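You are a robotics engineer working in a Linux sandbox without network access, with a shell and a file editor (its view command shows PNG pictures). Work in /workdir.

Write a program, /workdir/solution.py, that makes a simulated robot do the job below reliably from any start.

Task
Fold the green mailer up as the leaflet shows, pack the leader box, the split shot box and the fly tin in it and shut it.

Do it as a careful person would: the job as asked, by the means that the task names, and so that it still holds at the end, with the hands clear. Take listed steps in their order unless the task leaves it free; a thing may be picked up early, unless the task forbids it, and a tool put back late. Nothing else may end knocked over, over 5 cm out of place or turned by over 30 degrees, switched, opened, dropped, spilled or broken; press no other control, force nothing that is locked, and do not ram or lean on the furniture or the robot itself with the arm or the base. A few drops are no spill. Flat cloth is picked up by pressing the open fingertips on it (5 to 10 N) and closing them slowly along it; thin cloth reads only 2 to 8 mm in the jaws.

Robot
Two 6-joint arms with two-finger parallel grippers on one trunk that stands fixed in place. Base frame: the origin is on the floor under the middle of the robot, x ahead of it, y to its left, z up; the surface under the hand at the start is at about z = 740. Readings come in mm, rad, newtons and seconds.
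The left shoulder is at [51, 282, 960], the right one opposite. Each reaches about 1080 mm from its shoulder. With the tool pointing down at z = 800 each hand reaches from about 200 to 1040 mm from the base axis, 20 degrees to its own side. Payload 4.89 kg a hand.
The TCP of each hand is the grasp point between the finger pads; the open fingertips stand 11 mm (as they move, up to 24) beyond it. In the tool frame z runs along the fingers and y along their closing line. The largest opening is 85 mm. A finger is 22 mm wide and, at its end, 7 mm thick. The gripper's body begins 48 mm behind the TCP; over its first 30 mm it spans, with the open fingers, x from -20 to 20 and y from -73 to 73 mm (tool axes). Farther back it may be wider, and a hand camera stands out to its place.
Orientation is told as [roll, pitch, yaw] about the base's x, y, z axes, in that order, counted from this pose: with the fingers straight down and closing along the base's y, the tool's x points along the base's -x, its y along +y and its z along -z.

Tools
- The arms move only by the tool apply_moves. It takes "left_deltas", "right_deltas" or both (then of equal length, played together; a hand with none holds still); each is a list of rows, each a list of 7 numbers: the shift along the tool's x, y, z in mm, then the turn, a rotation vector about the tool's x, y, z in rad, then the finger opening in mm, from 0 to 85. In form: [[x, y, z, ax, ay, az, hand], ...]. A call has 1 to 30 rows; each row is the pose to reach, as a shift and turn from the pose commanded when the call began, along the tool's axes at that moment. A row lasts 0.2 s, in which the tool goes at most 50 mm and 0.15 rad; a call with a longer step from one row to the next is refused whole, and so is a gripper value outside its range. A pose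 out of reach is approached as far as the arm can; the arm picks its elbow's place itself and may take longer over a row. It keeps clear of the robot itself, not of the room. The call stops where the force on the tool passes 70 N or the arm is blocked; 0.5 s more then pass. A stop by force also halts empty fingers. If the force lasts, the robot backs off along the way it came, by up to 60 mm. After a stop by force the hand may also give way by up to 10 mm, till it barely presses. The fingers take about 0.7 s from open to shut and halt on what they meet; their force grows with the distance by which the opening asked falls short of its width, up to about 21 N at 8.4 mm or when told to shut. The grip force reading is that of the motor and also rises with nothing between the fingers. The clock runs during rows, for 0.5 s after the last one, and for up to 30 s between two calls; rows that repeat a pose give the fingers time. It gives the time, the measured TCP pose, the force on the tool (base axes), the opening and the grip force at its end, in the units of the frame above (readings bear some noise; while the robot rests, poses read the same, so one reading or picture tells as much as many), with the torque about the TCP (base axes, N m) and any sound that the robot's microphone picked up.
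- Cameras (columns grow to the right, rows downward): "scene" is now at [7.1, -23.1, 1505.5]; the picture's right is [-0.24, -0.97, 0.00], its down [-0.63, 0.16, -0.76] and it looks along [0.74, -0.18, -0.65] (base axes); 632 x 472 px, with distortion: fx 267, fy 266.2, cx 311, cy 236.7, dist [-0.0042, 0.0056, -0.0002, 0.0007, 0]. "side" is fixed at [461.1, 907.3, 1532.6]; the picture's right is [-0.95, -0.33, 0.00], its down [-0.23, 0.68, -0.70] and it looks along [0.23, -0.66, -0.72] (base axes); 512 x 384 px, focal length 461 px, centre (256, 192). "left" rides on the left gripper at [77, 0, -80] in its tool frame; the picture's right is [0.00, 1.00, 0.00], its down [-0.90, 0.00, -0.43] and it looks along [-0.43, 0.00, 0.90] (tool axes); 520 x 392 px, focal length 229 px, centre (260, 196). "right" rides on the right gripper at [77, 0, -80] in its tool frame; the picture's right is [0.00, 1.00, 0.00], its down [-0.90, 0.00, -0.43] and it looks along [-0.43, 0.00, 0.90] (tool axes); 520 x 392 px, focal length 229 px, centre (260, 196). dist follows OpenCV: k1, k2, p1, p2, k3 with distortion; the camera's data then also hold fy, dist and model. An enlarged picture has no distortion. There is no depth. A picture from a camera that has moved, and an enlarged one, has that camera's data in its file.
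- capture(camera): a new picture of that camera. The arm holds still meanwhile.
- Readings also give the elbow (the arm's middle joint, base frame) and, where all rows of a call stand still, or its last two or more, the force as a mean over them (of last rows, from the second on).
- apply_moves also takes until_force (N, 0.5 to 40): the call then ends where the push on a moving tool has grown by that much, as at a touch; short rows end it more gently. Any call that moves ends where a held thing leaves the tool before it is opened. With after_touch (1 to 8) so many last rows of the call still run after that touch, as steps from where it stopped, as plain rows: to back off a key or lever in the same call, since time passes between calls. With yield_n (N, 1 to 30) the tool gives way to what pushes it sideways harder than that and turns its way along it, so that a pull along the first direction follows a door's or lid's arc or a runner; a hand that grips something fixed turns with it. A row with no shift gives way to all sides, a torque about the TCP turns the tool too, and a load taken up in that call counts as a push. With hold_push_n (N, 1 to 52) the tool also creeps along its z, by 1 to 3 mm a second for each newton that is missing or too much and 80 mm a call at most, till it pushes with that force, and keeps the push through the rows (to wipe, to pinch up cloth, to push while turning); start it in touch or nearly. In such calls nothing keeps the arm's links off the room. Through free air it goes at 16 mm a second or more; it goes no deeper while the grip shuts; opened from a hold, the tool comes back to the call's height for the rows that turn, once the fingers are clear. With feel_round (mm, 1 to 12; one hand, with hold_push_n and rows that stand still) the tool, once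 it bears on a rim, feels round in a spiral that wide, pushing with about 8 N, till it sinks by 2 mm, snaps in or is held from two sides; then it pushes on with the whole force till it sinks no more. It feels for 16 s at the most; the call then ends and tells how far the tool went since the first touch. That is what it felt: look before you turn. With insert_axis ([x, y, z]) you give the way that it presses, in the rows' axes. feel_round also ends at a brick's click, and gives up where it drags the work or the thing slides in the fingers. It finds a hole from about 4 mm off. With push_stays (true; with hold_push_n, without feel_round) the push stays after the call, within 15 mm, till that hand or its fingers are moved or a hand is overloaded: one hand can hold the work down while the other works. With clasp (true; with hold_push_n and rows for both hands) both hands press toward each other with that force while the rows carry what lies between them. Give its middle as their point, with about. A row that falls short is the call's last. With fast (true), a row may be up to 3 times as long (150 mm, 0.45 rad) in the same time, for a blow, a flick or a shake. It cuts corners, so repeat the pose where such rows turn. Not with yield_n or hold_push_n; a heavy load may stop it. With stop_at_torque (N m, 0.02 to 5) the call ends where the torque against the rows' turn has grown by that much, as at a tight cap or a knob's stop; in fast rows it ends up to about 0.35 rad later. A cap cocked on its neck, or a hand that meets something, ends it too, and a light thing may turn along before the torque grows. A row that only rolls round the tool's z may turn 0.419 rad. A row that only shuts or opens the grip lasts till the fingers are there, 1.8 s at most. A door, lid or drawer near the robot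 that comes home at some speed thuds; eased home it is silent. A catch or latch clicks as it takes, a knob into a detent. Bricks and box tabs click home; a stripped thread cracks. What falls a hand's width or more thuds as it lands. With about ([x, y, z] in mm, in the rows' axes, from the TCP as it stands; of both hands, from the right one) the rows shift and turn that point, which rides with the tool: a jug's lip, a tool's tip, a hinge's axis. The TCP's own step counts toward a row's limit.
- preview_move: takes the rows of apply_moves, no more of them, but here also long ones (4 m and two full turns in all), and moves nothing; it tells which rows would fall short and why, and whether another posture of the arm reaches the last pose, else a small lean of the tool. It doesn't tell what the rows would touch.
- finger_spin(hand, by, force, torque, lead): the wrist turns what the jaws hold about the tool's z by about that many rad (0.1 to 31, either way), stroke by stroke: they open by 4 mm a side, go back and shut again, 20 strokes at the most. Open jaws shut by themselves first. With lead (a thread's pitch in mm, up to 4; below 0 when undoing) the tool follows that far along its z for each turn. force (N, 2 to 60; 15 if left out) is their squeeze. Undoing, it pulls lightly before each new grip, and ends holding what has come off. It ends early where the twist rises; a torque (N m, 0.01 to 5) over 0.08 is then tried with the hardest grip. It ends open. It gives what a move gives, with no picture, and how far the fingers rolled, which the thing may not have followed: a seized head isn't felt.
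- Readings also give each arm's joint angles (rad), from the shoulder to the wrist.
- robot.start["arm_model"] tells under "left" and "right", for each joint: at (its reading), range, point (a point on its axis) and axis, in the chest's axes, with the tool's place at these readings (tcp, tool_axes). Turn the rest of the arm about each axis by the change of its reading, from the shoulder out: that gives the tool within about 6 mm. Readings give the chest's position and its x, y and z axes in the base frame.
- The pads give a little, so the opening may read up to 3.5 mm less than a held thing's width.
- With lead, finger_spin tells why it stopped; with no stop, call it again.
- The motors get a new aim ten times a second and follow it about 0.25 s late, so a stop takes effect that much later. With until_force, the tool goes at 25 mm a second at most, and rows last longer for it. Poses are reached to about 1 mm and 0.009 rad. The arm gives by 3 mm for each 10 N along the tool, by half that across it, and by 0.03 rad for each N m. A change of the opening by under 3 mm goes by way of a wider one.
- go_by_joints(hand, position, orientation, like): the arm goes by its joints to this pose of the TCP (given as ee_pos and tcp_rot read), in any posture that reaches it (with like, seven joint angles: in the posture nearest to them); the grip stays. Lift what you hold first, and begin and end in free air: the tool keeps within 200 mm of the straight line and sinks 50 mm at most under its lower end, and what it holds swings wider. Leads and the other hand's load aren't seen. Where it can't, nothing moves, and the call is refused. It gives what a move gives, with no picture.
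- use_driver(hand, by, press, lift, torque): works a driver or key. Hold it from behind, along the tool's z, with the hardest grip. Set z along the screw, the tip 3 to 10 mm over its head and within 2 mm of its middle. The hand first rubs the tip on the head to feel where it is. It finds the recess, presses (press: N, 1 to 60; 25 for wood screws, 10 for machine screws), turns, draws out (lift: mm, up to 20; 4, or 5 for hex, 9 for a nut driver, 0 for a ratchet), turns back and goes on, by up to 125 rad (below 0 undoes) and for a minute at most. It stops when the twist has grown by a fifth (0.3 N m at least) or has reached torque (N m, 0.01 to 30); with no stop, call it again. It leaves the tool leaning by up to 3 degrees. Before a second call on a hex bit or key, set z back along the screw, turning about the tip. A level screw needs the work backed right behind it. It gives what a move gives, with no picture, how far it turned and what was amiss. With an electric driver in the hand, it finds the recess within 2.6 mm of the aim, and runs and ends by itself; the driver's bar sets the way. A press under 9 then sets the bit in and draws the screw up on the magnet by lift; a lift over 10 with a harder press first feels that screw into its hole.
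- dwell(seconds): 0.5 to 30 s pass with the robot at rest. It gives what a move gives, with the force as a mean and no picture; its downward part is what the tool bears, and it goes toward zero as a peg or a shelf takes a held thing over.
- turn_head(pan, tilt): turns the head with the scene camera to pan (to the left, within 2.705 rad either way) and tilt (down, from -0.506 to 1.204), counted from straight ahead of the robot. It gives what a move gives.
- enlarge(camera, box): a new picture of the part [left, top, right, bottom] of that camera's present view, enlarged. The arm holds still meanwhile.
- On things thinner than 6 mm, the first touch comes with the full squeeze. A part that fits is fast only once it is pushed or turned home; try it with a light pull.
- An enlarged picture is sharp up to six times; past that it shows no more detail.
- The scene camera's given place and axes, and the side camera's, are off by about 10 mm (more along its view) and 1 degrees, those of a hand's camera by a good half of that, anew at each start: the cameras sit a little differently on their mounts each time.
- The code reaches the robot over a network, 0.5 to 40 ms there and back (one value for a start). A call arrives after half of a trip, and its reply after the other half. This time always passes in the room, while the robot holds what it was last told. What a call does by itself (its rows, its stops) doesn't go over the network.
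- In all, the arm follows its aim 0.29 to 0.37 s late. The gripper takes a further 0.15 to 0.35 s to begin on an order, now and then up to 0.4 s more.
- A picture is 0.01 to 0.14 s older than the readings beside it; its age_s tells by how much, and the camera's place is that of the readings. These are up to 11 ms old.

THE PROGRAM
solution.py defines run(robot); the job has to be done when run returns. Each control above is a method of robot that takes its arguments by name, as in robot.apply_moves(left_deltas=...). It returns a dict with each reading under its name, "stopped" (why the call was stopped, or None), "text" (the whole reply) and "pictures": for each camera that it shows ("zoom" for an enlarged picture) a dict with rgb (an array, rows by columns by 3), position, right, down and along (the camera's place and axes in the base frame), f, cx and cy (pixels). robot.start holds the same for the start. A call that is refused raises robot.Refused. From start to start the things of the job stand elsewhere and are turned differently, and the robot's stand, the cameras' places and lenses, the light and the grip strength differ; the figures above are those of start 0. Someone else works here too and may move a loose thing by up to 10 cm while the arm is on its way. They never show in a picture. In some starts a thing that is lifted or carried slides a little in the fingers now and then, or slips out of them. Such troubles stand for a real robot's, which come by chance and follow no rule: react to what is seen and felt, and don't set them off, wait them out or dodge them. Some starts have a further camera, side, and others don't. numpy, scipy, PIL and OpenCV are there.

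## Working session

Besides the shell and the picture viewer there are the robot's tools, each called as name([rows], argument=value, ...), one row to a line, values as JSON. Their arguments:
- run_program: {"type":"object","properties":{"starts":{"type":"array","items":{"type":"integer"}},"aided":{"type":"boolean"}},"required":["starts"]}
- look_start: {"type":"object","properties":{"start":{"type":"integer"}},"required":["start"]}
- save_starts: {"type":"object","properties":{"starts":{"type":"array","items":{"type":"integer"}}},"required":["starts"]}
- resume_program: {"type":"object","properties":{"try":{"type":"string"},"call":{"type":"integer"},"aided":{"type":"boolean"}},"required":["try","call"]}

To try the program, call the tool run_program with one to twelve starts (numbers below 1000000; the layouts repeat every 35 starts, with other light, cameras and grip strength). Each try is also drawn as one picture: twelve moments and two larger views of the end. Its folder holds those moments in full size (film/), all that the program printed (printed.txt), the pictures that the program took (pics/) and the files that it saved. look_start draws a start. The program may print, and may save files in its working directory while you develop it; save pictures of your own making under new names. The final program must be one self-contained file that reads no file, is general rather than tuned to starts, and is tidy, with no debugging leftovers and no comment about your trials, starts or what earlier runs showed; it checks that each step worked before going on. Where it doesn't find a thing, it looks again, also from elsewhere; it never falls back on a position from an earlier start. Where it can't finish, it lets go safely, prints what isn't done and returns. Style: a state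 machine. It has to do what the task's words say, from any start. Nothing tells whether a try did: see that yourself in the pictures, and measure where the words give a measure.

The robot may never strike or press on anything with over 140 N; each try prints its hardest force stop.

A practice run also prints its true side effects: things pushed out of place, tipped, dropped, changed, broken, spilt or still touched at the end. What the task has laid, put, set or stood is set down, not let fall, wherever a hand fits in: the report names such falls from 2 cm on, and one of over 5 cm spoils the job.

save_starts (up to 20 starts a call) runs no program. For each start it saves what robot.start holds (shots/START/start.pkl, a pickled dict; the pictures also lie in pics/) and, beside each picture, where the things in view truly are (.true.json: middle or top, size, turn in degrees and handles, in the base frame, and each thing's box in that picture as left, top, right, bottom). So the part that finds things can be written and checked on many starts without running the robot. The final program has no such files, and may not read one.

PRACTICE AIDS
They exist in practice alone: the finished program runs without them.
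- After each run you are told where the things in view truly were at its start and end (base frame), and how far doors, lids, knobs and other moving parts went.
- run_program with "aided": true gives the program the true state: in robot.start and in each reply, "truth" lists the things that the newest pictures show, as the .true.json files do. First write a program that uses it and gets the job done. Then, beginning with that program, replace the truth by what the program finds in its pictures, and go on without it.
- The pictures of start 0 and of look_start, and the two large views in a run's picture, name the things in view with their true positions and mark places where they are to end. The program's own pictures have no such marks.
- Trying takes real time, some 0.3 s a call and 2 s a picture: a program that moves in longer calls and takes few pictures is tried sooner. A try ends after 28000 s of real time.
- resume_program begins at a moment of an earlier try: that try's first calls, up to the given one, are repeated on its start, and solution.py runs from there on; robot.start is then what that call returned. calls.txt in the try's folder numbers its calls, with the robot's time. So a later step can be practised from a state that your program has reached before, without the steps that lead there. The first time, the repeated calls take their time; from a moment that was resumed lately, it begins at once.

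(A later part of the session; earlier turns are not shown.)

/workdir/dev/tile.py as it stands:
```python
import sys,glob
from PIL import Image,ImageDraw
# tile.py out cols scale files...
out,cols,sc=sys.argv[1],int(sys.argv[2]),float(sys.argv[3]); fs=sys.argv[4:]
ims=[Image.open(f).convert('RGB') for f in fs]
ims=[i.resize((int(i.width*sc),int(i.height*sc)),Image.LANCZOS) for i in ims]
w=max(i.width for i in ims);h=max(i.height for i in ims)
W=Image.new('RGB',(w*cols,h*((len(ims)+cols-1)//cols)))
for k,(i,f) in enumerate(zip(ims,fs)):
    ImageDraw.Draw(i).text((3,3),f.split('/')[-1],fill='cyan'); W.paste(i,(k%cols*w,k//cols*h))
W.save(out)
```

```bash
cd /workdir && cat dev/p2_eyes.py
```

```text
# ---------------------------------------------------------------- pictures

CAMERAS = ("scene", "left", "right")


def sample(image, pixels):
    pixels = np.asarray(pixels, np.float32)
    return cv2.remap(image, pixels[..., 0], pixels[..., 1], cv2.INTER_LINEAR, borderMode=cv2.BORDER_REPLICATE)


def camera_frame(picture):
    return frame(np.column_stack([picture[key] for key in ("right", "down", "along")]), picture["position"])


def tint(rgb):
    """Red and blue against green, as logarithms: much the same in light and in shade."""
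    rgb = cv2.GaussianBlur(rgb.astype(np.float32), (0, 0), 0.7) + 4
    return np.log(rgb[..., [0, 2]] / rgb[..., 1:2])


class View:
    """A picture, with its colours told relative to that of the table."""

    def __init__(self, camera, picture, wood, mounts):
        self.camera, self.mounts = camera, mounts
        self.given = camera_frame(picture)
        self.f, self.centre = picture["f"], vec(picture["cx"], picture["cy"]) - 0.5
        self.size = vec(*picture["rgb"].shape[1::-1])
        self.light = np.log(picture["rgb"].mean(axis=2, dtype=np.float32) + 4)
        self.tint = tint(picture["rgb"]) - np.float32(wood)
        self.green = np.clip(self.tint @ np.float32([-2.2, -1.2]), 0, 1)

    @property
    def pose(self):
        return self.given @ self.mounts[self.camera]

    def project(self, points):
        local = carry(np.linalg.inv(self.pose), points)
        return self.centre + self.f * local[..., :2] / np.maximum(local[..., 2:], 1)

    def shows(self, pixels, margin=0):
        return ((pixels >= margin) & (pixels <= self.size - 1 - margin)).all(axis=-1)


class Chart:
    """A grid on the table; its rows run along x and its columns along y."""

    def __init__(self, low, high, cell):
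        self.low, self.cell = vec(*low), cell
        self.x, self.y = np.meshgrid(*(np.arange(a, b, cell) for a, b in zip(low, high)), indexing="ij")

    def pixels(self, view, height=0.0):
        return view.project(np.dstack([self.x, self.y, np.full(self.x.shape, TABLE_Z + height)]))

    def cells(self, points):
        return ((np.asarray(points)[..., :2] - self.low) / self.cell)[..., ::-1]

    def cover(self, polygons):
        return filled(self.x.shape, [self.cells(polygon) for polygon in polygons])

    def distance(self, mask):
        return self.cell * cv2.distanceTransform(np.uint8(~mask), cv2.DIST_L2, 5)

    def away_from(self, point):
        return np.hypot(self.x - point[0], self.y - point[1])


TABLE = Chart((300, -860), (1200, 700), 4.0)


def filled(shape, polygons):
    mask = np.zeros(shape, np.uint8)
    for polygon in polygons:
        cv2.fillPoly(mask, [np.int32(np.clip(polygon, -1e4, 1e4) * 16)], 1, shift=4)
    return mask > 0


def patches(mask, least):
    """The connected patches of a mask with at least so many cells, the largest first."""
    count, labels, stats, _ = cv2.connectedComponentsWithStats(np.uint8(mask))
    areas = stats[:, cv2.CC_STAT_AREA]
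    return [labels == i for i in sorted(range(1, count), key=lambda i: -areas[i]) if areas[i] >= least]


def find_table(view):
    """The x of the table's near edge and the y of its right end."""
    light = cv2.blur(sample(view.light, TABLE.pixels(view)), (2, 2))
    x, y = TABLE.x[:, 0], TABLE.y[0]
    rise = np.median((np.roll(light, -2, 0) - np.roll(light, 2, 0))[:, abs(y) < 450], axis=1)
    edge = x[np.argmax(np.convolve(rise, np.ones(4), "same") * (x > 330) * (x < 750))]
    rise = np.median((np.roll(light, -2, 1) - np.roll(light, 2, 1))[x > edge + 100], axis=0)
    return edge, y[np.argmax(np.convolve(rise, np.ones(4), "same") * (y > -830) * (y < -450))]


def find_clutter(view):
    """Where the table is hidden by something, going by its colour and by dark marks."""
    pixels = TABLE.pixels(view)
    light = sample(view.light, pixels)
    marked = cv2.morphologyEx(light, cv2.MORPH_BLACKHAT, np.ones((7, 7), np.uint8)) > 0.22
    odd = marked | (np.linalg.norm(sample(view.tint, pixels) - np.float32([0.03, -0.07]), axis=2) > 0.21)
    return np.any([np.zeros_like(odd)] + patches(odd, 25), axis=0)


# ---------------------------------------------------------------- seeing the mailer

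def build_rim():
    """Points round every panel: its number, the point, the way out and whether the card is cut there."""
    rows = []
    for number, panel in enumerate(PANELS.values()):
        for a, b in zip(panel.outline, np.roll(panel.outline, -1, axis=0)):
            count = int(np.linalg.norm(b - a) / 7.5)
            out = unit((b - a)[::-1] * (1, -1))
            if within(panel.outline, ((a + b) / 2 + out / 2)[None])[0]:
                out = -out
            rows += [(number, *(a + (b - a) * (i + 0.5) / count), CARD / 2, *out, 0) for i in range(count)]
    rows = np.array(rows)
    joined = np.any([within(panel.outline, rows[:, 1:3] + rows[:, 4:6]) for panel in PANELS.values()], axis=0)
    return rows[:, 0].astype(int), rows[:, 1:4], rows[:, 4:7], ~joined


RIM_PANEL, RIM_POINT, RIM_OUT, RIM_CUT = build_rim()


class Mailer:
    """Where the mailer lies and how far each of its creases is folded."""

    def __init__(self, x, y, yaw, angles):
        self.x, self.y, self.yaw = x, y, yaw
        self.angles = {name: angles.get(name, 0.0) for name in PANELS if name != "base"}
        self.place = table_frame(x, y, yaw)
        self.frames = self.place @ np.array(list(panel_frames(angles).values()))

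    def bent(self, changes):
        return Mailer(self.x, self.y, self.yaw, {**self.angles, **changes})

    def moved(self, dx, dy, dyaw):
        return Mailer(self.x + dx, self.y + dy, self.yaw + dyaw, self.angles)

    def outlines(self):
        return [carry(f, np.insert(panel.outline, 2, CARD / 2, axis=1)) for f, panel in zip(self.frames, PANELS.values())]

    def rim(self, which, points):
        frames = self.frames[RIM_PANEL[which]]
        return np.einsum("nij,nj->ni", frames[:, :3, :3], points) + frames[:, :3, 3]

    def depth(self, eye, points):
        """How far behind each point the ray from the eye first meets the card."""
        distance = np.linalg.norm(points - eye, axis=1)
        first = np.full(len(points), np.inf)
        for inverse, panel in zip(np.linalg.inv(self.frames), PANELS.values()):
            start, ray = carry(inverse, eye), (points - eye) @ inverse[:3, :3].T
            t = (CARD / 2 - start[2]) / (ray[:, 2] + 1e-9)
            hit = (t > 0) & within(panel.outline, start + t[:, None] * ray)
            first[hit] = np.minimum(first, (t - 1) * distance)[hit]
        return first

    def edges(self, view):
        """The rim points at which green should be seen to end, their pixels and a millimetre outward in pixels."""
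        eye, every = view.pose[:3, 3], np.arange(len(RIM_POINT))
        rotations = self.frames[RIM_PANEL, :3, :3]
        sight = np.einsum("nij,ni->nj", rotations, eye - self.rim(every, RIM_POINT))
        distance = np.linalg.norm(sight, axis=1, keepdims=True)
        sight /= distance
        face = np.sign(sight[:, 2:])
        facing = (sight * RIM_OUT).sum(axis=1, keepdims=True)
        across = RIM_OUT * abs(sight[:, 2:]) - face * facing * Z
        across /= np.linalg.norm(across, axis=1, keepdims=True) + 1e-9
        flat = RIM_POINT + face * CARD / 2 * Z
        points, beyond = self.rim(every, flat), self.rim(every, flat + 4.5 * across)
        pixels = view.project(points)
        seen = (self.depth(eye, self.rim(every, flat - 2 * across)) > -1) & (abs(sight[:, 2]) > 0.12) & view.shows(pixels, 8)
        behind = self.depth(eye, beyond)
        seen &= np.isinf(behind) | (RIM_CUT & (facing[:, 0] > 0.4) & (behind > -5))
        return every[seen], flat[seen], pixels[seen], (view.project(beyond) - pixels)[seen] / 4.5


def edge_search(view, pixels, outward, reach):
    """How far outward from each pixel the green ends, and how clearly."""
    offsets = np.arange(-reach - 1.5, reach + 1.51, 0.25)
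    green = sample(view.green, pixels[:, None] + offsets[:, None] * outward[:, None])
    drop, offsets = green[:, :-12] - green[:, 12:], offsets[6:-6]
    best = np.argmax(cv2.blur(drop, (7, 1)) * (1 - 0.5 * (offsets / reach) ** 2), axis=1)
    return offsets[best], drop[np.arange(len(best)), best]


def support(mailer, views):
    """For every edge point that should be seen, its panel's number and whether it is seen."""
    numbers, found = [np.zeros(0, int)], [np.zeros(0, bool)]
    for view in views:
        which, _, pixels, outward = mailer.edges(view)
        if len(which):
            numbers.append(RIM_PANEL[which])
            found.append(edge_search(view, pixels, outward, 1.5)[1] > 0.3)
    return np.concatenate(numbers), np.concatenate(found)


def fit_edges(mailer, views, reaches, creases=(), cameras=()):
    """Fits the mailer's place, the named creases and the named cameras' mounts to the edges in the views."""
    mounts = views[0].mounts
    first = dict(mounts)
    spread = np.concatenate([(1, 30, 30, 10), np.full(len(creases), 6), np.tile((6, 6, 6, 0.7, 0.7, 0.7), len(cameras))])

    def apply(change):
        for camera, six in zip(cameras, change[4 + len(creases):].reshape(-1, 6)):
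            mounts[camera] = first[camera] @ frame(cv2.Rodrigues(np.radians(six[3:]))[0], six[:3])
        angles = {name: mailer.angles[name] + by for name, by in zip(creases, change[4:])}
        return Mailer(mailer.x + change[1], mailer.y + change[2], mailer.yaw + change[3], {**mailer.angles, **angles})

    def misses(change):
        model = apply(change)
        return np.concatenate([((view.project(model.rim(which, flat)) - found) * across).sum(axis=1) + change[0]
                               for view, which, flat, found, across in matches])

    change = np.zeros(len(spread))
    for reach in reaches:
        model, matches = apply(change), []
        for view in views:
            which, flat, pixels, outward = model.edges(view)
            if len(which):
                offset, clarity = edge_search(view, pixels, outward, reach)
                along = view.project(model.rim(which, flat + np.cross(RIM_OUT[which], Z))) - pixels
                across = along[:, ::-1] * (1, -1)
                across /= (across * outward).sum(axis=1, keepdims=True)
                clear = clarity > 0.3
                matches.append((view, which[clear], flat[clear], (pixels + offset[:, None] * outward)[clear], across[clear]))
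        if not matches:
            break
        miss = misses(change)
        slopes = np.column_stack([(misses(change + 0.05 * one) - miss) / 0.05 for one in np.eye(len(change))])
        step = np.zeros(len(change))
        for scale in np.geomspace(reach, max(0.8, reach / 5), 4):
            weighted = slopes.T * 0.3 / (1 + ((miss + slopes @ step) / scale) ** 2) ** 2
            step = -np.linalg.solve(weighted @ slopes + np.diag(spread ** -2.0), weighted @ miss + change / spread ** 2)
        change = change + step
    return apply(change)


def silhouette(mailer, view, shrink=3):
    return filled(view.green[::shrink, ::shrink].shape, [view.project(outline) / shrink for outline in mailer.outlines()])


def overlap(a, b):
    return (a & b).sum() / max(1, (a | b).sum())


def locate_mailer(view, angles):
    """Searches the whole view for a mailer folded so. Gives it and how well it matches."""
    def on_table(mask):
        ray = view.pose[:3, :3] @ vec(*(np.argwhere(mask).mean(axis=0)[::-1] - view.centre), view.f)
        return (view.pose[:3, 3] + ray * (TABLE_Z - view.pose[2, 3]) / ray[2])[:2]

    best = None, 0.0
    green = cv2.morphologyEx(np.uint8(cv2.blur(view.green, (3, 3)) > 0.55), cv2.MORPH_OPEN, np.ones((3, 3), np.uint8))
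    for patch in patches(green, 400)[:3]:
        middle = on_table(patch)
        for yaw in range(-270, 90, 6):
            mailer = Mailer(*middle, yaw, angles)
            shape = silhouette(mailer, view, 1)
            if shape.any():
                mailer = mailer.moved(*(middle - on_table(shape)), 0)
                best = max(best, (mailer, overlap(silhouette(mailer, view, 1), patch)), key=lambda pair: pair[1])
    return best


# ---------------------------------------------------------------- seeing the things

def thing_colour(view, name):
    red, blue = view.tint[..., 0], view.tint[..., 1]
    if name == "leader box":
        return (red > 0.17) & (red + 0.3 * blue > 0.12)
    if name == "split shot box":
        return (blue > 0.42) & (red < -0.22)
    return (red < -0.07) & (blue > 0.09) & (blue < 0.38) & (red > -0.33)


def find_thing(view, name, chart):
    """The frame of a thing on the chart and how well it matches, from the patch of its colour."""
    thing = THINGS[name]
    pixels = chart.pixels(view, thing.height)
    mask = (sample(np.float32(thing_colour(view, name)), pixels) > 0.5) & view.shows(pixels)
    mask = cv2.morphologyEx(np.uint8(mask), cv2.MORPH_CLOSE, np.ones((3, 3), np.uint8))
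    eye, best = view.pose[:3, 3], (None, 0.0)
    for patch in patches(mask, 0.25 * thing.length * thing.width / chart.cell ** 2):
        top = cv2.convexHull(np.float32(np.column_stack([chart.x[patch], chart.y[patch]])))
        foot = np.float32(eye[:2] + (top - eye[:2]) * (eye[2] - TABLE_Z) / (eye[2] - TABLE_Z - thing.height))
        area, shape = cv2.intersectConvexConvex(top, foot)
        if not area:
            continue
        middle, sides, yaw = cv2.minAreaRect(shape)
        fullness = np.pi / 4 if thing.length == thing.width else 0.95
        match = np.exp(-abs(max(sides) / thing.length - 1) - abs(min(sides) / thing.width - 1) - abs(area / np.prod(sides) - fullness))
        if match > best[1]:
            best = table_frame(*middle, yaw + 90 * (sides[1] > sides[0])), match
    return best
```

```bash
cd /workdir && cat dev/p3_job.py; cat dev/shim.py; cat dev/mk.sh; cat dev/last.sh
```

```text
# ---------------------------------------------------------------- the job

def blend(at, stations, values):
    return vec(*(np.interp(at, stations, column) for column in zip(*values)))


class Job:
    def __init__(self, robot):
        self.robot = robot
        self.hands = Hands(robot)
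        self.place = np.eye(4)
        self.angles = {}

    # -- moves in the mailer's frame

    def go(self, paths, step=45.0, spin=0.14):
        world = {hand: [placed(self.place, pose) for pose in path] for hand, path in paths.items()}
        if not self.hands.move(world, step, spin):
            raise Failure("a hand was held up on its way")

    def at(self, hand):
        return placed(np.linalg.inv(self.place), self.hands.aimed[hand])

    def really_at(self, hand):
        return placed(np.linalg.inv(self.place), self.hands.measured(hand))

    def felt(self, hand):
        return self.place[:3, :3].T @ self.hands.force(hand)

    def travel(self, targets, height=100.0):
        """Up, across and down to each hand's pose."""
        paths = {}
        for hand, pose in targets.items():
            now = self.at(hand)
            paths[hand] = [shifted(now, max(0, height - now.tip[2]) * Z), shifted(pose, max(0, height - pose.tip[2]) * Z), pose]
        return self.go(paths)

    @staticmethod
    def standing(u, v, axes, gap, height):
        """The pose whose lowest fingertip corner is at that height."""
        return Pose(vec(u, v, height + reach_toward(axes, -Z, gap)), axes, gap)

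    @staticmethod
    def aside(hand):
        return Pose(vec(SIDE[hand] * 220, -50, 130), aim(Z, -Y), 0)

    def bear_down(self, hand, force):
        now = self.at(hand)
        self.go({hand: [pressing(self.standing(*now.tip[:2], now.axes, now.gap, CARD), -force * Z)]}, step=6)

    def let_up(self, hand):
        now = self.at(hand)
        self.go({hand: [self.standing(*self.really_at(hand).tip[:2], now.axes, now.gap, 12)]}, step=12)

    def bent(self, changes):
        return {**self.angles, **changes}

    @staticmethod
    def beside_edge(name, offset):
        panel = PANELS[name]
        return Pose(vec(*panel.hinge[:2], 8) + offset + panel.outward * (panel.length + PAD_HALF_WIDTH + 8), aim(Z, panel.outward), 0)

    def rub_up(self, hand, name, offset, squeeze, angle):
        """Presses a fingertip against a flat panel's edge and rubs it up along its arc."""
        panel = PANELS[name]
        outward, length, axes = panel.outward, panel.length, aim(Z, panel.outward)

        def on_arc(a, radius):
            c, s = cos_sin(a)
            return Pose(hinge + outward * (radius * c + PAD_HALF_WIDTH) + Z * (radius * s - 1.3), axes, 0)

        hinge = panel.hinge + offset
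        for attempt in range(3):
            bite = 2.5
            self.go({hand: [on_arc(0, length + 8), on_arc(0, length - bite)]}, step=4)
            for _ in range(4):
                missing = squeeze + 2 * attempt - self.felt(hand) @ outward
                if missing < 2:
                    break
                bite += np.clip(missing / 2.2, 1, 5)
                self.go({hand: [on_arc(0, length - bite)] * 2}, step=3)
            error = (self.really_at(hand).tip - hinge) @ outward - PAD_HALF_WIDTH - length
            hinge, bite = hinge + error * outward, bite + error
            self.go({hand: [on_arc(a, length - bite) for a in (*steps(0, 9, 1.5), *steps(9, 30, 3.5))]})
            follows = self.felt(hand) @ outward > 2
            self.go({hand: [on_arc(a, length - np.interp(a, [30, 70], [bite, 2])) for a in steps(30, angle, 5)]})
            self.go({hand: [on_arc(angle - 8, length + 12)] + [on_arc(a, length + 16) for a in steps(angle - 8, 20, 20)]})
            if follows:
                return
        raise Failure(f"the {name} does not come up off the table")

    def scoop(self, name, offset, radius, angle, lean):
        """A fingertip under a panel that is hinged on the table, leaning away from its crease."""
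        panel = PANELS[name]
        c, s = cos_sin(lean)
        axes = aim(s * panel.outward + c * Z, panel.outward)
        c, s = cos_sin(angle)
        corner = panel.hinge + offset + panel.outward * (radius * c + CARD / 2 * s) + Z * (radius * s - CARD / 2 * c)
        tip = corner + PAD_HALF_WIDTH * axes[:, 0]
        return Pose(vec(*tip[:2], max(tip[2], 1 + reach_toward(axes, -Z))), axes, 0)

    def raise_front_wall(self):
        name, offset = "front wall", -25 * X
        self.travel({"left": self.beside_edge(name, offset), "right": self.standing(-10, 20, aim((0, 0.5, 1), -Y), 70, 12)})
        self.bear_down("right", 38)
        self.rub_up("left", name, offset, 14, 60)

        def under(a, radius=52):
            return self.scoop(name, offset, radius, a, np.interp(a, [10, 40], [20, 35]))

        self.go({"left": [under(5, 80), under(8, 66), under(8, 55)] + [under(a) for a in steps(8, 152, 7)]})
        self.hands.wait(9)
        self.go({"left": [under(a) for a in steps(152, 70, 12)] + [under(60, 90)]})
        self.let_up("right")
        self.observe()

    def raise_back_wall(self):
        name = "right back ear"
        self.travel({"left": self.aside("left"), "right": shifted(self.beside_edge(name, 0), 100 * Z)})
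        self.travel({"right": self.beside_edge(name, 0), "left": self.standing(0, 12, aim((0, -0.4, 1), -Y), 70, 12)})
        self.bear_down("left", 35)
        self.rub_up("right", name, 0, 8, 60)
        self.go({"right": [self.scoop(name, 0, 62, 5, 15), self.scoop(name, 0, 50, 8, 15)]
                 + [self.scoop(name, 0, 40, a, np.interp(a, [10, 40], [15, 30])) for a in steps(0, 92, 8)]
                 + [self.scoop(name, 0, 45, 50, 30), self.scoop(name, 0, 70, 45, 30)]})

        def on_ear(wall, ear, slant, gap, back=0.0):
            c, s = cos_sin(slant)
            grip = Pose(vec(117, 72, CARD / 2) + back * vec(c, s, 0), aim((c, s, 0), -Y), gap)
            return placed(panel_frames({"back wall": wall, name: ear})[name], grip)

        def swung(wall, gap=0):
            return on_ear(wall, np.interp(wall, [0, 90, 135, 150], [48, 5, -10, -22]), np.interp(wall, [0, 80], [15, 45]), gap)

        self.go({"right": [on_ear(0, 45, 15, 20, 45)]})
        self.go({"right": [swung(0, 16)]}, step=10)
        self.go({"right": [swung(0)] * 2})
        self.go({"right": [swung(a) for a in steps(0, 85, 5)]})
        self.let_up("left")
        now = self.at("left")
        self.go({"left": [shifted(now, (0, -15, 90)), shifted(now, (-240, -60, 110))]})
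        self.go({"right": [swung(a) for a in steps(85, 150, 5)]})
        self.hands.wait(9)
        self.go({"right": [swung(a) for a in steps(150, 86, 8)]})
        self.go({"right": [swung(86, 20)] * 2 + [on_ear(86, 5, 45, 20, 60)]})
        self.observe()

    def fold_ears(self, hand):
        s, other = SIDE[hand], HAND[-SIDE[hand]]
        leans = {"back": ([0, 50, 140], [(1.1 * s, 0, 1), (0.9 * s, -0.35, 1), (0.3 * s, -0.4, 1)]),
                 "front": ([0, 90, 140], [(0.3 * s, -0.45, 1), (0.52 * s, -0.1, 1), (0.45 * s, 0.05, 1)])}

        def pushing(end, a):
            name, height = f"{hand} {end} ear", np.interp(a, [20, 100, 153], [63, 75, 64])
            pose = touching(self.bent({name: a}), name, (s * 127, height if end == "back" else -height), aim(blend(a, *leans[end]), -Y))
            return shifted(pose, max(0, 7 + reach_toward(pose.axes, -Z) - pose.tip[2]) * Z)

        first = pushing("back", -35)
        self.travel({hand: shifted(first, (s * 45, 0, 20)), other: self.standing(-s * 175, -5, aim((0, -0.1, 1), -Y), 76, 12)})
        self.bear_down(other, 35)
        for end in ("back", "front"):
            if end == "front":
                self.travel({hand: pushing(end, -35)}, height=85)
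            self.go({hand: [pushing(end, a) for a in steps(-40, 153, 8)]})
            self.hands.wait(9)
            self.go({hand: [pushing(end, a) for a in steps(153, 65, 12)]})
        self.let_up(other)
        self.observe()

    def straighten_walls(self):
        def on_front(a):
            return touching({"front wall": a}, "front wall", (-40, -104), aim((-0.2, -0.6, 1), -Y))

        def on_back(a):
            return touching({"back wall": a}, "left lid wing", (-126, 170), aim((-1.2, 0.1, 1), -Y))

        self.bear_down("right", 25)
        self.travel({"left": on_front(60)}, height=85)
        self.go({"left": [on_front(a) for a in steps(60, 95, 6)]})
        self.hands.wait(3)
        self.go({"left": [on_front(a) for a in steps(95, 70, 4)]})
        self.travel({"left": shifted(on_back(110), -60 * X)}, height=85)
        self.go({"left": [shifted(on_back(62), -60 * X), on_back(62)] + [on_back(a) for a in steps(62, 97, 4)]})
        self.hands.wait(3)
        self.go({"left": [on_back(a) for a in steps(97, 75, 3)] + [shifted(on_back(75), -60 * X), self.aside("left")]})
        self.let_up("right")
        self.observe()

    def raise_side(self, hand):
        s, other = SIDE[hand], HAND[-SIDE[hand]]
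        inner, outer, offset = hand + " inner wall", hand + " outer wall", -20 * Y
        self.travel({hand: self.beside_edge(inner, offset), other: self.standing(-s * 35, 2, aim((-0.08 * s, -0.1, 1), (-0.3 * s, -1, 0)), 0, 12)})
        self.bear_down(other, 30)
        self.rub_up(hand, inner, offset, 9, 70)

        def raised(wall, gap=0, back=0.0):
            grip = Pose(vec(s * (206 + back - min(wall / 12, 4.5)), 0, CARD / 2), aim((s, -0.3, 0), -Y), gap)
            return placed(panel_frames({outer: wall, inner: np.interp(wall, [0, 90], [45, 4])})[inner], grip)

        mouth = shifted(raised(0, 30), (s * 7, 0, -8))
        self.go({hand: [shifted(self.at(hand), 25 * Z), shifted(mouth, (s * 45, 0, 28))]})
        self.go({hand: [mouth]}, step=12)
        self.go({hand: [raised(0, gap) for gap in (20, 8, 0, 0)]})
        self.go({hand: [raised(a) for a in steps(0, 91, 6)]})
        self.hands.wait(2)
        self.go({hand: [raised(a) for a in steps(91, 48, 10)]})
        self.go({hand: [raised(48, 30)] * 2 + [raised(48, 30, 40)]})
        self.observe()

    def crease_top(self, hand):
        s, outer = SIDE[hand], hand + " outer wall"

        def on_top(wall, slope, ahead, force=0.0, off=0.0):
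            """The fingers' flat end lies across the crease at the head of the outer wall."""
            c, sin = cos_sin(slope)
            normal, across = vec(s * c, 0, sin), vec(-s * sin, 0, c)
            axes = aim(normal - 0.15 * Y, -across)
            crease = carry(panel_frames({outer: wall})[outer], PANELS[hand + " wall top"].hinge - 10 * Y)
            tip = crease + (CARD / 2 + off + reach_toward(axes, -normal)) * normal + ahead * across
            return pressing(Pose(tip, axes, 0), -force * normal)

        self.go({hand: [shifted(self.at(hand), (s * 40, 0, 10)), on_top(35, 48, -8, off=50)]})
        self.go({hand: [on_top(35, 48, -8, off=15)] + [on_top(a, 48, -8) for a in steps(35, 85, 8)] + [on_top(88, 40, 3)]})
        self.go({hand: [on_top(90, 35, 3, 8)] + [on_top(90, a, 3, 17) for a in steps(30, 98, 4)]})
        self.hands.wait(8)
        self.go({hand: [on_top(90, 95, 3, off=5), on_top(90, 80, 0, off=70)]}, step=10)

    def roll_side(self, hand):
        s = SIDE[hand]
        face = PANELS["right outer wall"].hinge[0] + CARD / 2

        def astride(out, height, lean, gap):
            """The outer finger's tip so far outside the upright wall; the other finger reaches over it."""
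            c, sin = cos_sin(lean)
            return Pose(vec(s * (face + out - gap / 2 * c), 0, height + gap / 2 * sin), aim((s * sin, -0.5, c), -Y), gap)

        self.go({hand: [astride(75, 130, 10, 60), astride(75, 45, 35, 60)]})
        self.go({hand: [astride(0, 48, 35, 60)] + [astride(0, 48, lean, 40 + lean * 4 / 7) for lean in steps(35, 0, 5)]}, step=10)
        self.go({hand: [astride(0, 30, 0, 36)]}, step=5)
        self.hands.wait(4)
        self.go({hand: [astride(0, 27, 0, gap) for gap in steps(36, 12, 4)]})
        self.go({hand: [shifted(astride(0, z, 0, 10), gap=0) for z in (27, 27, 24, 21, 18, 18)]})
        self.hands.wait(2)
        self.go({hand: [shifted(astride(0, z, 0, 10), gap=24) for z in (18, 18, 85)]})

    def seat_tab(self, hand):
        s = SIDE[hand]
        top = Pose(vec(s * 96, -8, 65.5), aim((0, -0.1, 1), s * X), 0)
        self.go({hand: [shifted(top, 20 * Z)] * 2})
        self.go({hand: [pressing(top, -22 * Z)]}, step=4)
        self.hands.wait(1)
        self.go({hand: [shifted(top, 20 * Z)]}, step=10)
        self.go({hand: [self.aside(hand)]})
        self.let_up(HAND[-s])
        self.observe()

    def steady(self, hand):
        """Stands two fingertips on the top of that hand's side wall."""
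        s = SIDE[hand]
        axes = aim((0.36 * s, 0, 1), s * X)
        pose = Pose(vec(s * 98.2, -17, 66) + 5 * axes[:, 0], axes, 50)
        self.travel({hand: shifted(pose, 10 * Z), HAND[-s]: self.aside(HAND[-s])})
        self.go({hand: [pressing(pose, -30 * Z)]}, step=5)

    def unsteady(self, hand):
        self.go({hand: [shifted(self.really_at(hand), 12 * Z, self.at(hand).gap)]}, step=8)
        self.go({hand: [shifted(self.at(hand), (SIDE[hand] * 60, -10, 20)), self.aside(hand)]})
        self.observe()

    def fold_wing(self, hand):
        s, name = SIDE[hand], hand + " lid wing"

        def pushing(a):
            wrist = blend(a, [0, 70, 150], [(1.2 * s, 0.1, 1), (s, -0.5, 1), (0.4 * s, -1.1, 1)])
            lid = np.interp(a, [0, 30, 150], [0, 4, -4])
            return touching(self.bent({name: a, "lid": lid}), name, (s * 128, 172), aim(wrist, -Y))

        self.steady(HAND[-s])
        self.go({hand: [shifted(pushing(-35), (s * 70, -60, 0)), shifted(pushing(-35), s * 60 * X), pushing(-35)]})
        self.go({hand: [pushing(a) for a in steps(-35, 160, 8)]})
        self.hands.wait(9)
        self.go({hand: [pushing(a) for a in steps(160, 65, 12)] + [self.aside(hand)]})
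        self.unsteady(HAND[-s])

    @staticmethod
    def spanning(hand, point, finger, lean, gap):
        """The jaws open along v with one fingertip, the near (1) or the far (-1), at a point."""
        c, s = cos_sin(lean)
        return Pose(point + finger * gap / 2 * vec(0, c, s), aim((0, -s, c), SIDE[hand] * X), gap)

    def on_lid(self, name, spot, lid, flap):
        return carry(panel_frames(self.bent({"lid": lid, "tuck flap": flap}))[name], (*spot, 0))

    def fold_flap(self, hand):
        s, name = SIDE[hand], "tuck flap"
        sag = 90 - self.angles["back wall"]

        def pinching(flap, gap, back=0.0):
            grip = Pose(vec(s * 10, 250 + back, CARD / 2), aim(Y, s * X), gap)
            return placed(panel_frames(self.bent({"lid": -flap / 16, name: flap}))[name], grip)

        def pushing(flap, lean, gap):
            return self.spanning(hand, self.on_lid(name, (s * 10, 250), -5, flap), -1, lean, gap)

        self.steady(HAND[-s])
        self.travel({hand: pinching(0, 50, 40)}, height=245)
        self.go({hand: [pinching(0, 50)]}, step=12)
        self.go({hand: [pinching(0, gap) for gap in (30, 15, 0, 0, 0)]})
        self.go({hand: [pinching(a, 0) for a in steps(0, 80, 5)]})
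        self.hands.wait(4)
        self.go({hand: [pushing(80, 75 - sag, gap) for gap in steps(3, 50, 6)]})
        self.go({hand: [pushing(80, lean, 50) for lean in steps(75 - sag, 30, 6)] + [pushing(a, 30, 50) for a in steps(80, 120, 6)]})
        self.hands.wait(6)
        self.go({hand: [pushing(a, 30, 50) for a in steps(120, 45, 10)] + [shifted(pushing(45, 30, 50), 25 * Z)]})

    def shut_lid(self, hand):
        s = SIDE[hand]
        level = 180 - self.angles["back wall"]

        def tucking(slope, flap, slack=1.0):
            """The near finger holds the flap in while the far one lies against the lid."""
            lean = np.interp(slope, [24, 60], [26, 0])
            near, far = (self.on_lid(name, (s * 10, v), level - slope, flap) for name, v in (("tuck flap", 245), ("lid", 200)))
            c, sin = cos_sin(slope)
            gap = (far - near) @ (0, sin, c) / cos_sin(slope + lean)[1]
            return self.spanning(hand, near, 1, lean, gap + slack)

        def closing(slope, lean, gap):
            return self.spanning(hand, self.on_lid("lid", (s * 10, 180), level - slope, 0), -1, lean, gap)

        self.go({hand: [shifted(tucking(level, 45, 25), 25 * Z)]})
        self.go({hand: [tucking(level, a, 25) for a in steps(39, 116, 6)]})
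        self.go({hand: [tucking(level, 116, slack) for slack in steps(25, 1, 6)] + [tucking(a, 116) for a in steps(level, 24, 3)]})
        self.go({hand: [closing(24, lean, gap) for lean, gap in ((22, 44), (16, 49), (10, 54), (4, 60))]})
        self.go({hand: [closing(a, 4, 60) for a in steps(24, 0, 3)] + [pressing(closing(0, 4, 60), -12 * Z)]}, step=4)
        self.hands.wait(12)
        self.go({hand: [shifted(closing(0, 4, 60), 30 * Z)]}, step=8)
        self.travel({hand: self.aside(hand)}, height=230)
        self.unsteady(HAND[-s])
        self.hands.wait(5)

    def pack(self, name):
        thing = THINGS[name]
        lying = np.linalg.inv(self.place) @ self.things[name]
        hand = "left" if lying[0, 3] < 0 else "right"
        along = lying[:3, 0] * -np.sign(lying[1, 0]) if thing.length > thing.width else -Y
        lying = frame(np.column_stack([np.cross(-along, Z), -along, Z]), lying[:3, 3])
        grip = self.standing(0, -4, aim((0, -0.29, 1), -Y), 0, thing.grip)
        wide = thing.width + 24
        self.travel({hand: shifted(placed(lying, grip), 30 * Z, wide)})
        self.go({hand: [shifted(placed(lying, grip), gap=wide)]}, step=10)
        self.go({hand: [shifted(placed(lying, grip), gap=gap) for gap in (thing.width + 10, thing.width, thing.width - 12, thing.width - 12)]})
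        self.go({hand: [shifted(self.at(hand), 20 * Z)]}, step=10)
        edge = vec(-thing.high_side * thing.width / 2, 0, 0)
        tilt = turn(Y, -17 * thing.high_side)
        laid = shifted(placed(frame(tilt, vec(*thing.berth, CARD + 0.5) + edge - tilt @ edge), grip), gap=thing.width - 12)
        back = -laid.axes[:, 2] * (1, 0.3, 1)
        self.travel({hand: Pose(vec(SIDE[hand] * 230, -40, 100), laid.axes, laid.gap)})
        self.travel({hand: shifted(laid, 20 * Z + 70 * back)})
        self.go({hand: [shifted(laid, 20 * Z), laid]}, step=10)
        self.go({hand: [shifted(laid, gap=thing.width + 6)] * 3})
        self.go({hand: [shifted(laid, by, thing.width + 6) for by in (10 * Z, 10 * Z + 85 * back)]}, step=12)
        self.go({hand: [self.aside(hand)]})
        self.observe()

# ================= dev shim
import time
T0=time.time(); LOG=open('log.txt','w')
np.set_printoptions(precision=1, suppress=True, linewidth=200)
def log(*a): print(*a,file=LOG,flush=True)
SHORT={'front wall':'F','back wall':'B','lid':'lid','tuck flap':'T'}
def short(n): return SHORT.get(n,''.join(w[0] for w in n.split()))
def truth_angles(r): return {t['name'].replace('green mailer ',''):t['now'] for t in r.get('truth',[]) if 'now' in t}
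def true_things(r): return {t['name']:table_frame(*t['centre'][:2],t['yaw']) for t in r.get('truth',[]) if t['name'] in THINGS}
class DevRobot:
    def __init__(s,robot): s.r=robot; s.start=robot.start; s.Refused=robot.Refused; s.n=0; s.job=None; s.prev={}; s.last=robot.start; s.pl=true_place(robot.start,np.eye(4)); s.ang=truth_angles(robot.start); s.th=true_things(robot.start)
    def __getattr__(s,name):
        def f(**kw):
            r=getattr(s.r,name)(**kw); s.n+=1
            if 'truth' in r: s.last=r; s.ang.update(truth_angles(r)); s.pl=true_place(r,s.pl); s.th.update(true_things(r))
            if name in('apply_moves','dwell') and s.job is not None and VERBOSE:
                inv=np.linalg.inv(s.job.place); out=[]
                for h in HANDS:
                    A=Rotation.from_euler('xyz',r[h+'_tcp_rot']).as_matrix()@TOOL_DOWN
                    tip=carry(inv,vec(*r[h+'_ee_pos'])+tip_length(r[h+'_finger_gap'])*A[:,2]); F=inv[:3,:3]@vec(*r[h+'_ft_force'])
                    if h+'_deltas' in kw: out.append(f"{h[0].upper()}({tip[0]:.0f},{tip[1]:.0f},{tip[2]:.1f})g{r[h+'_finger_gap']:.0f}")
                    if np.linalg.norm(F)>2 and (h+'_deltas' in kw or np.linalg.norm(F-s.prev.get(h,0))>5): s.prev[h]=F; out.append(f"f{h[0].upper()}({F[0]:.0f},{F[1]:.0f},{F[2]:.0f})")
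                extra=[l.replace('; the commanded pose is now the measured one','').replace('the held thing left the tool','HELD')[:160] for l in r['text'].split('\n') if not re.match(r'(time|left_|right_|chest|head pan|stops so far|(left|right) joints allow)',l)]
                log(f" {s.n} t{r['time']:.0f}",*out,'|',s.changes(r),*extra)
            elif 'truth' in r and VERBOSE:
                c=s.changes(r)
                if c: log(f' {s.n} {name} |',c)
            return r
        return f
    def changes(s,r):
        o={short(n):round(a) for n,a in truth_angles(r).items()}
        for t in r.get('truth',[]):
            if t['name']=='green mailer': o['M']=(*map(int,t['centre'][:2]),int(t['yaw']),t['tilt'])
            elif 'foot_top_z' in t and 'leaflet' not in t['name']:
                p=carry(np.linalg.inv(true_place(r,s.job.place)),t['centre'])
                if abs(p[0])<110 and abs(p[1])<70: o[t['name'][:3]]=(*map(int,p.round()),int(t['yaw']),t['tilt'])
        c=' '.join(f'{k}={v}'.replace(' ','') for k,v in sorted(o.items()) if v!=s.prev.get(k,0)); s.prev.update(o); return c
def true_place(r,old):
    T={t['name'].replace('green mailer ',''):t for t in r.get('truth',[])}
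    if 'green mailer' not in T: return old
    m=T['green mailer']; F=panel_frames(truth_angles(r)); a=[vec(0,0)]; b=[m['centre'][:2]]
    for n,t in T.items():
        if 'pivot' in t and (PANELS[n].parent=='base' or (n.endswith('top') and PANELS[n].parent in T)):
            a.append(carry(F[n],PANELS[n].hinge)[:2]); b.append(t['pivot'][:2])
    a=np.array(a); b=np.array(b); best=min(m['yaw']+np.linspace(-.45,.45,19),key=lambda y:np.var(b-a@turn(Z,y)[:2,:2].T,0).sum()+.1*(y-m['yaw'])**2)
    return table_frame(*(b-a@turn(Z,best)[:2,:2].T).mean(0),best)
VERBOSE=True
class DevMixin:
    def snap(s,cams=('scene','side'),at=(0,20,40),w=480):
        for cam in cams:
            c=s.robot.start['pictures'].get(cam) or s.__dict__.get('c_'+cam) or s.robot.capture(camera=cam)['pictures'][cam]
            s.__dict__['c_'+cam]=c
            d=carry(s.place,at)-c['position']; z=d@c['along']; x=c['cx']+c['f']*(d@c['right'])/z; y=c['cy']+c['f']*(d@c['down'])/z
            h=w/2*c['f']/z; H,W=c['rgb'].shape[:2]
            s.robot.enlarge(camera=cam,box=[int(max(0,x-h)),int(max(0,y-h*.75)),int(min(W,x+h)),int(min(H,y+h*.75))])
class TruthJob(DevMixin,Job):
    def observe(s,*a,**k):
        s.place=s.robot.pl; s.angles.update(s.robot.ang); s.things=s.robot.th
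def begin(robot,cls=TruthJob):
    d=DevRobot(robot); j=cls(d); d.job=j; return j
def do(j,*names):
    for n in names:
        n=n if isinstance(n,tuple) else (n,)
        log('==',*n,f'real {time.time()-T0:.0f}')
        try: getattr(j,n[0])(*n[1:])
        except Failure as e: log('FAIL',e); j.snap(); break
    log({short(k):round(v) for k,v in sorted(j.robot.ang.items())})
def dump(j,*keys):
    inv=np.linalg.inv(j.robot.pl)
    for t in j.robot.last['truth']:
        if any(k in t['name'] for k in keys): log('   ',t['name'][13:],t.get('now'),*(f"{k}{carry(inv,np.ravel(t[k])[:3])}" for k in ('centre','pivot','handles') if k in t))
def peek(j,hand,at,frm,camera=(0,0,1),w=120):
    """look with a hand camera from frm toward at"""
    at,frm=vec(*at),vec(*frm); A=aim(frm-at,camera)@turn(Y,25.5)
    j.travel({hand:Pose(frm-A@vec(77,0,-80-10.8),A,85)},130)
    c=j.robot.capture(camera=hand)['pictures'][hand]; d=carry(j.place,at)-c['position']; z=d@c['along']; x=c['cx']+c['f']*(d@c['right'])/z; y=c['cy']+c['f']*(d@c['down'])/z; h=w/2*c['f']/z
    j.robot.enlarge(camera=hand,box=[int(x-h),int(y-h*.75),int(x+h),int(y+h*.75)])
def regrip(j,**gaps):
    for h,g in gaps.items(): j.hands.adopt(h,g)
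#!/bin/bash
# mk.sh: body of run() on stdin
cd /workdir; cat dev/p[0-9]_*.py dev/shim.py > solution.py; cat >> solution.py; python3 -c "import ast;ast.parse(open('solution.py').read())"
#!/bin/bash
# last.sh [cols scale]: log of the newest run and a sheet of its pictures
d=$(ls -d runs/* | sort -V | tail -1); echo $d; cat $d/log.txt | sed -E "s,stopped in row ([0-9]+) .(.)[a-z]* hand.:,\1\2," | cut -c1-${W:-230}
f=$(ls $d/pics/*.png | grep -v /000_ | grep "${G:-zoom}" | sort -V); [ -n "$f" ] && python3 dev/tile.py my/a.png ${1:-3} ${2:-0.8} $f
```

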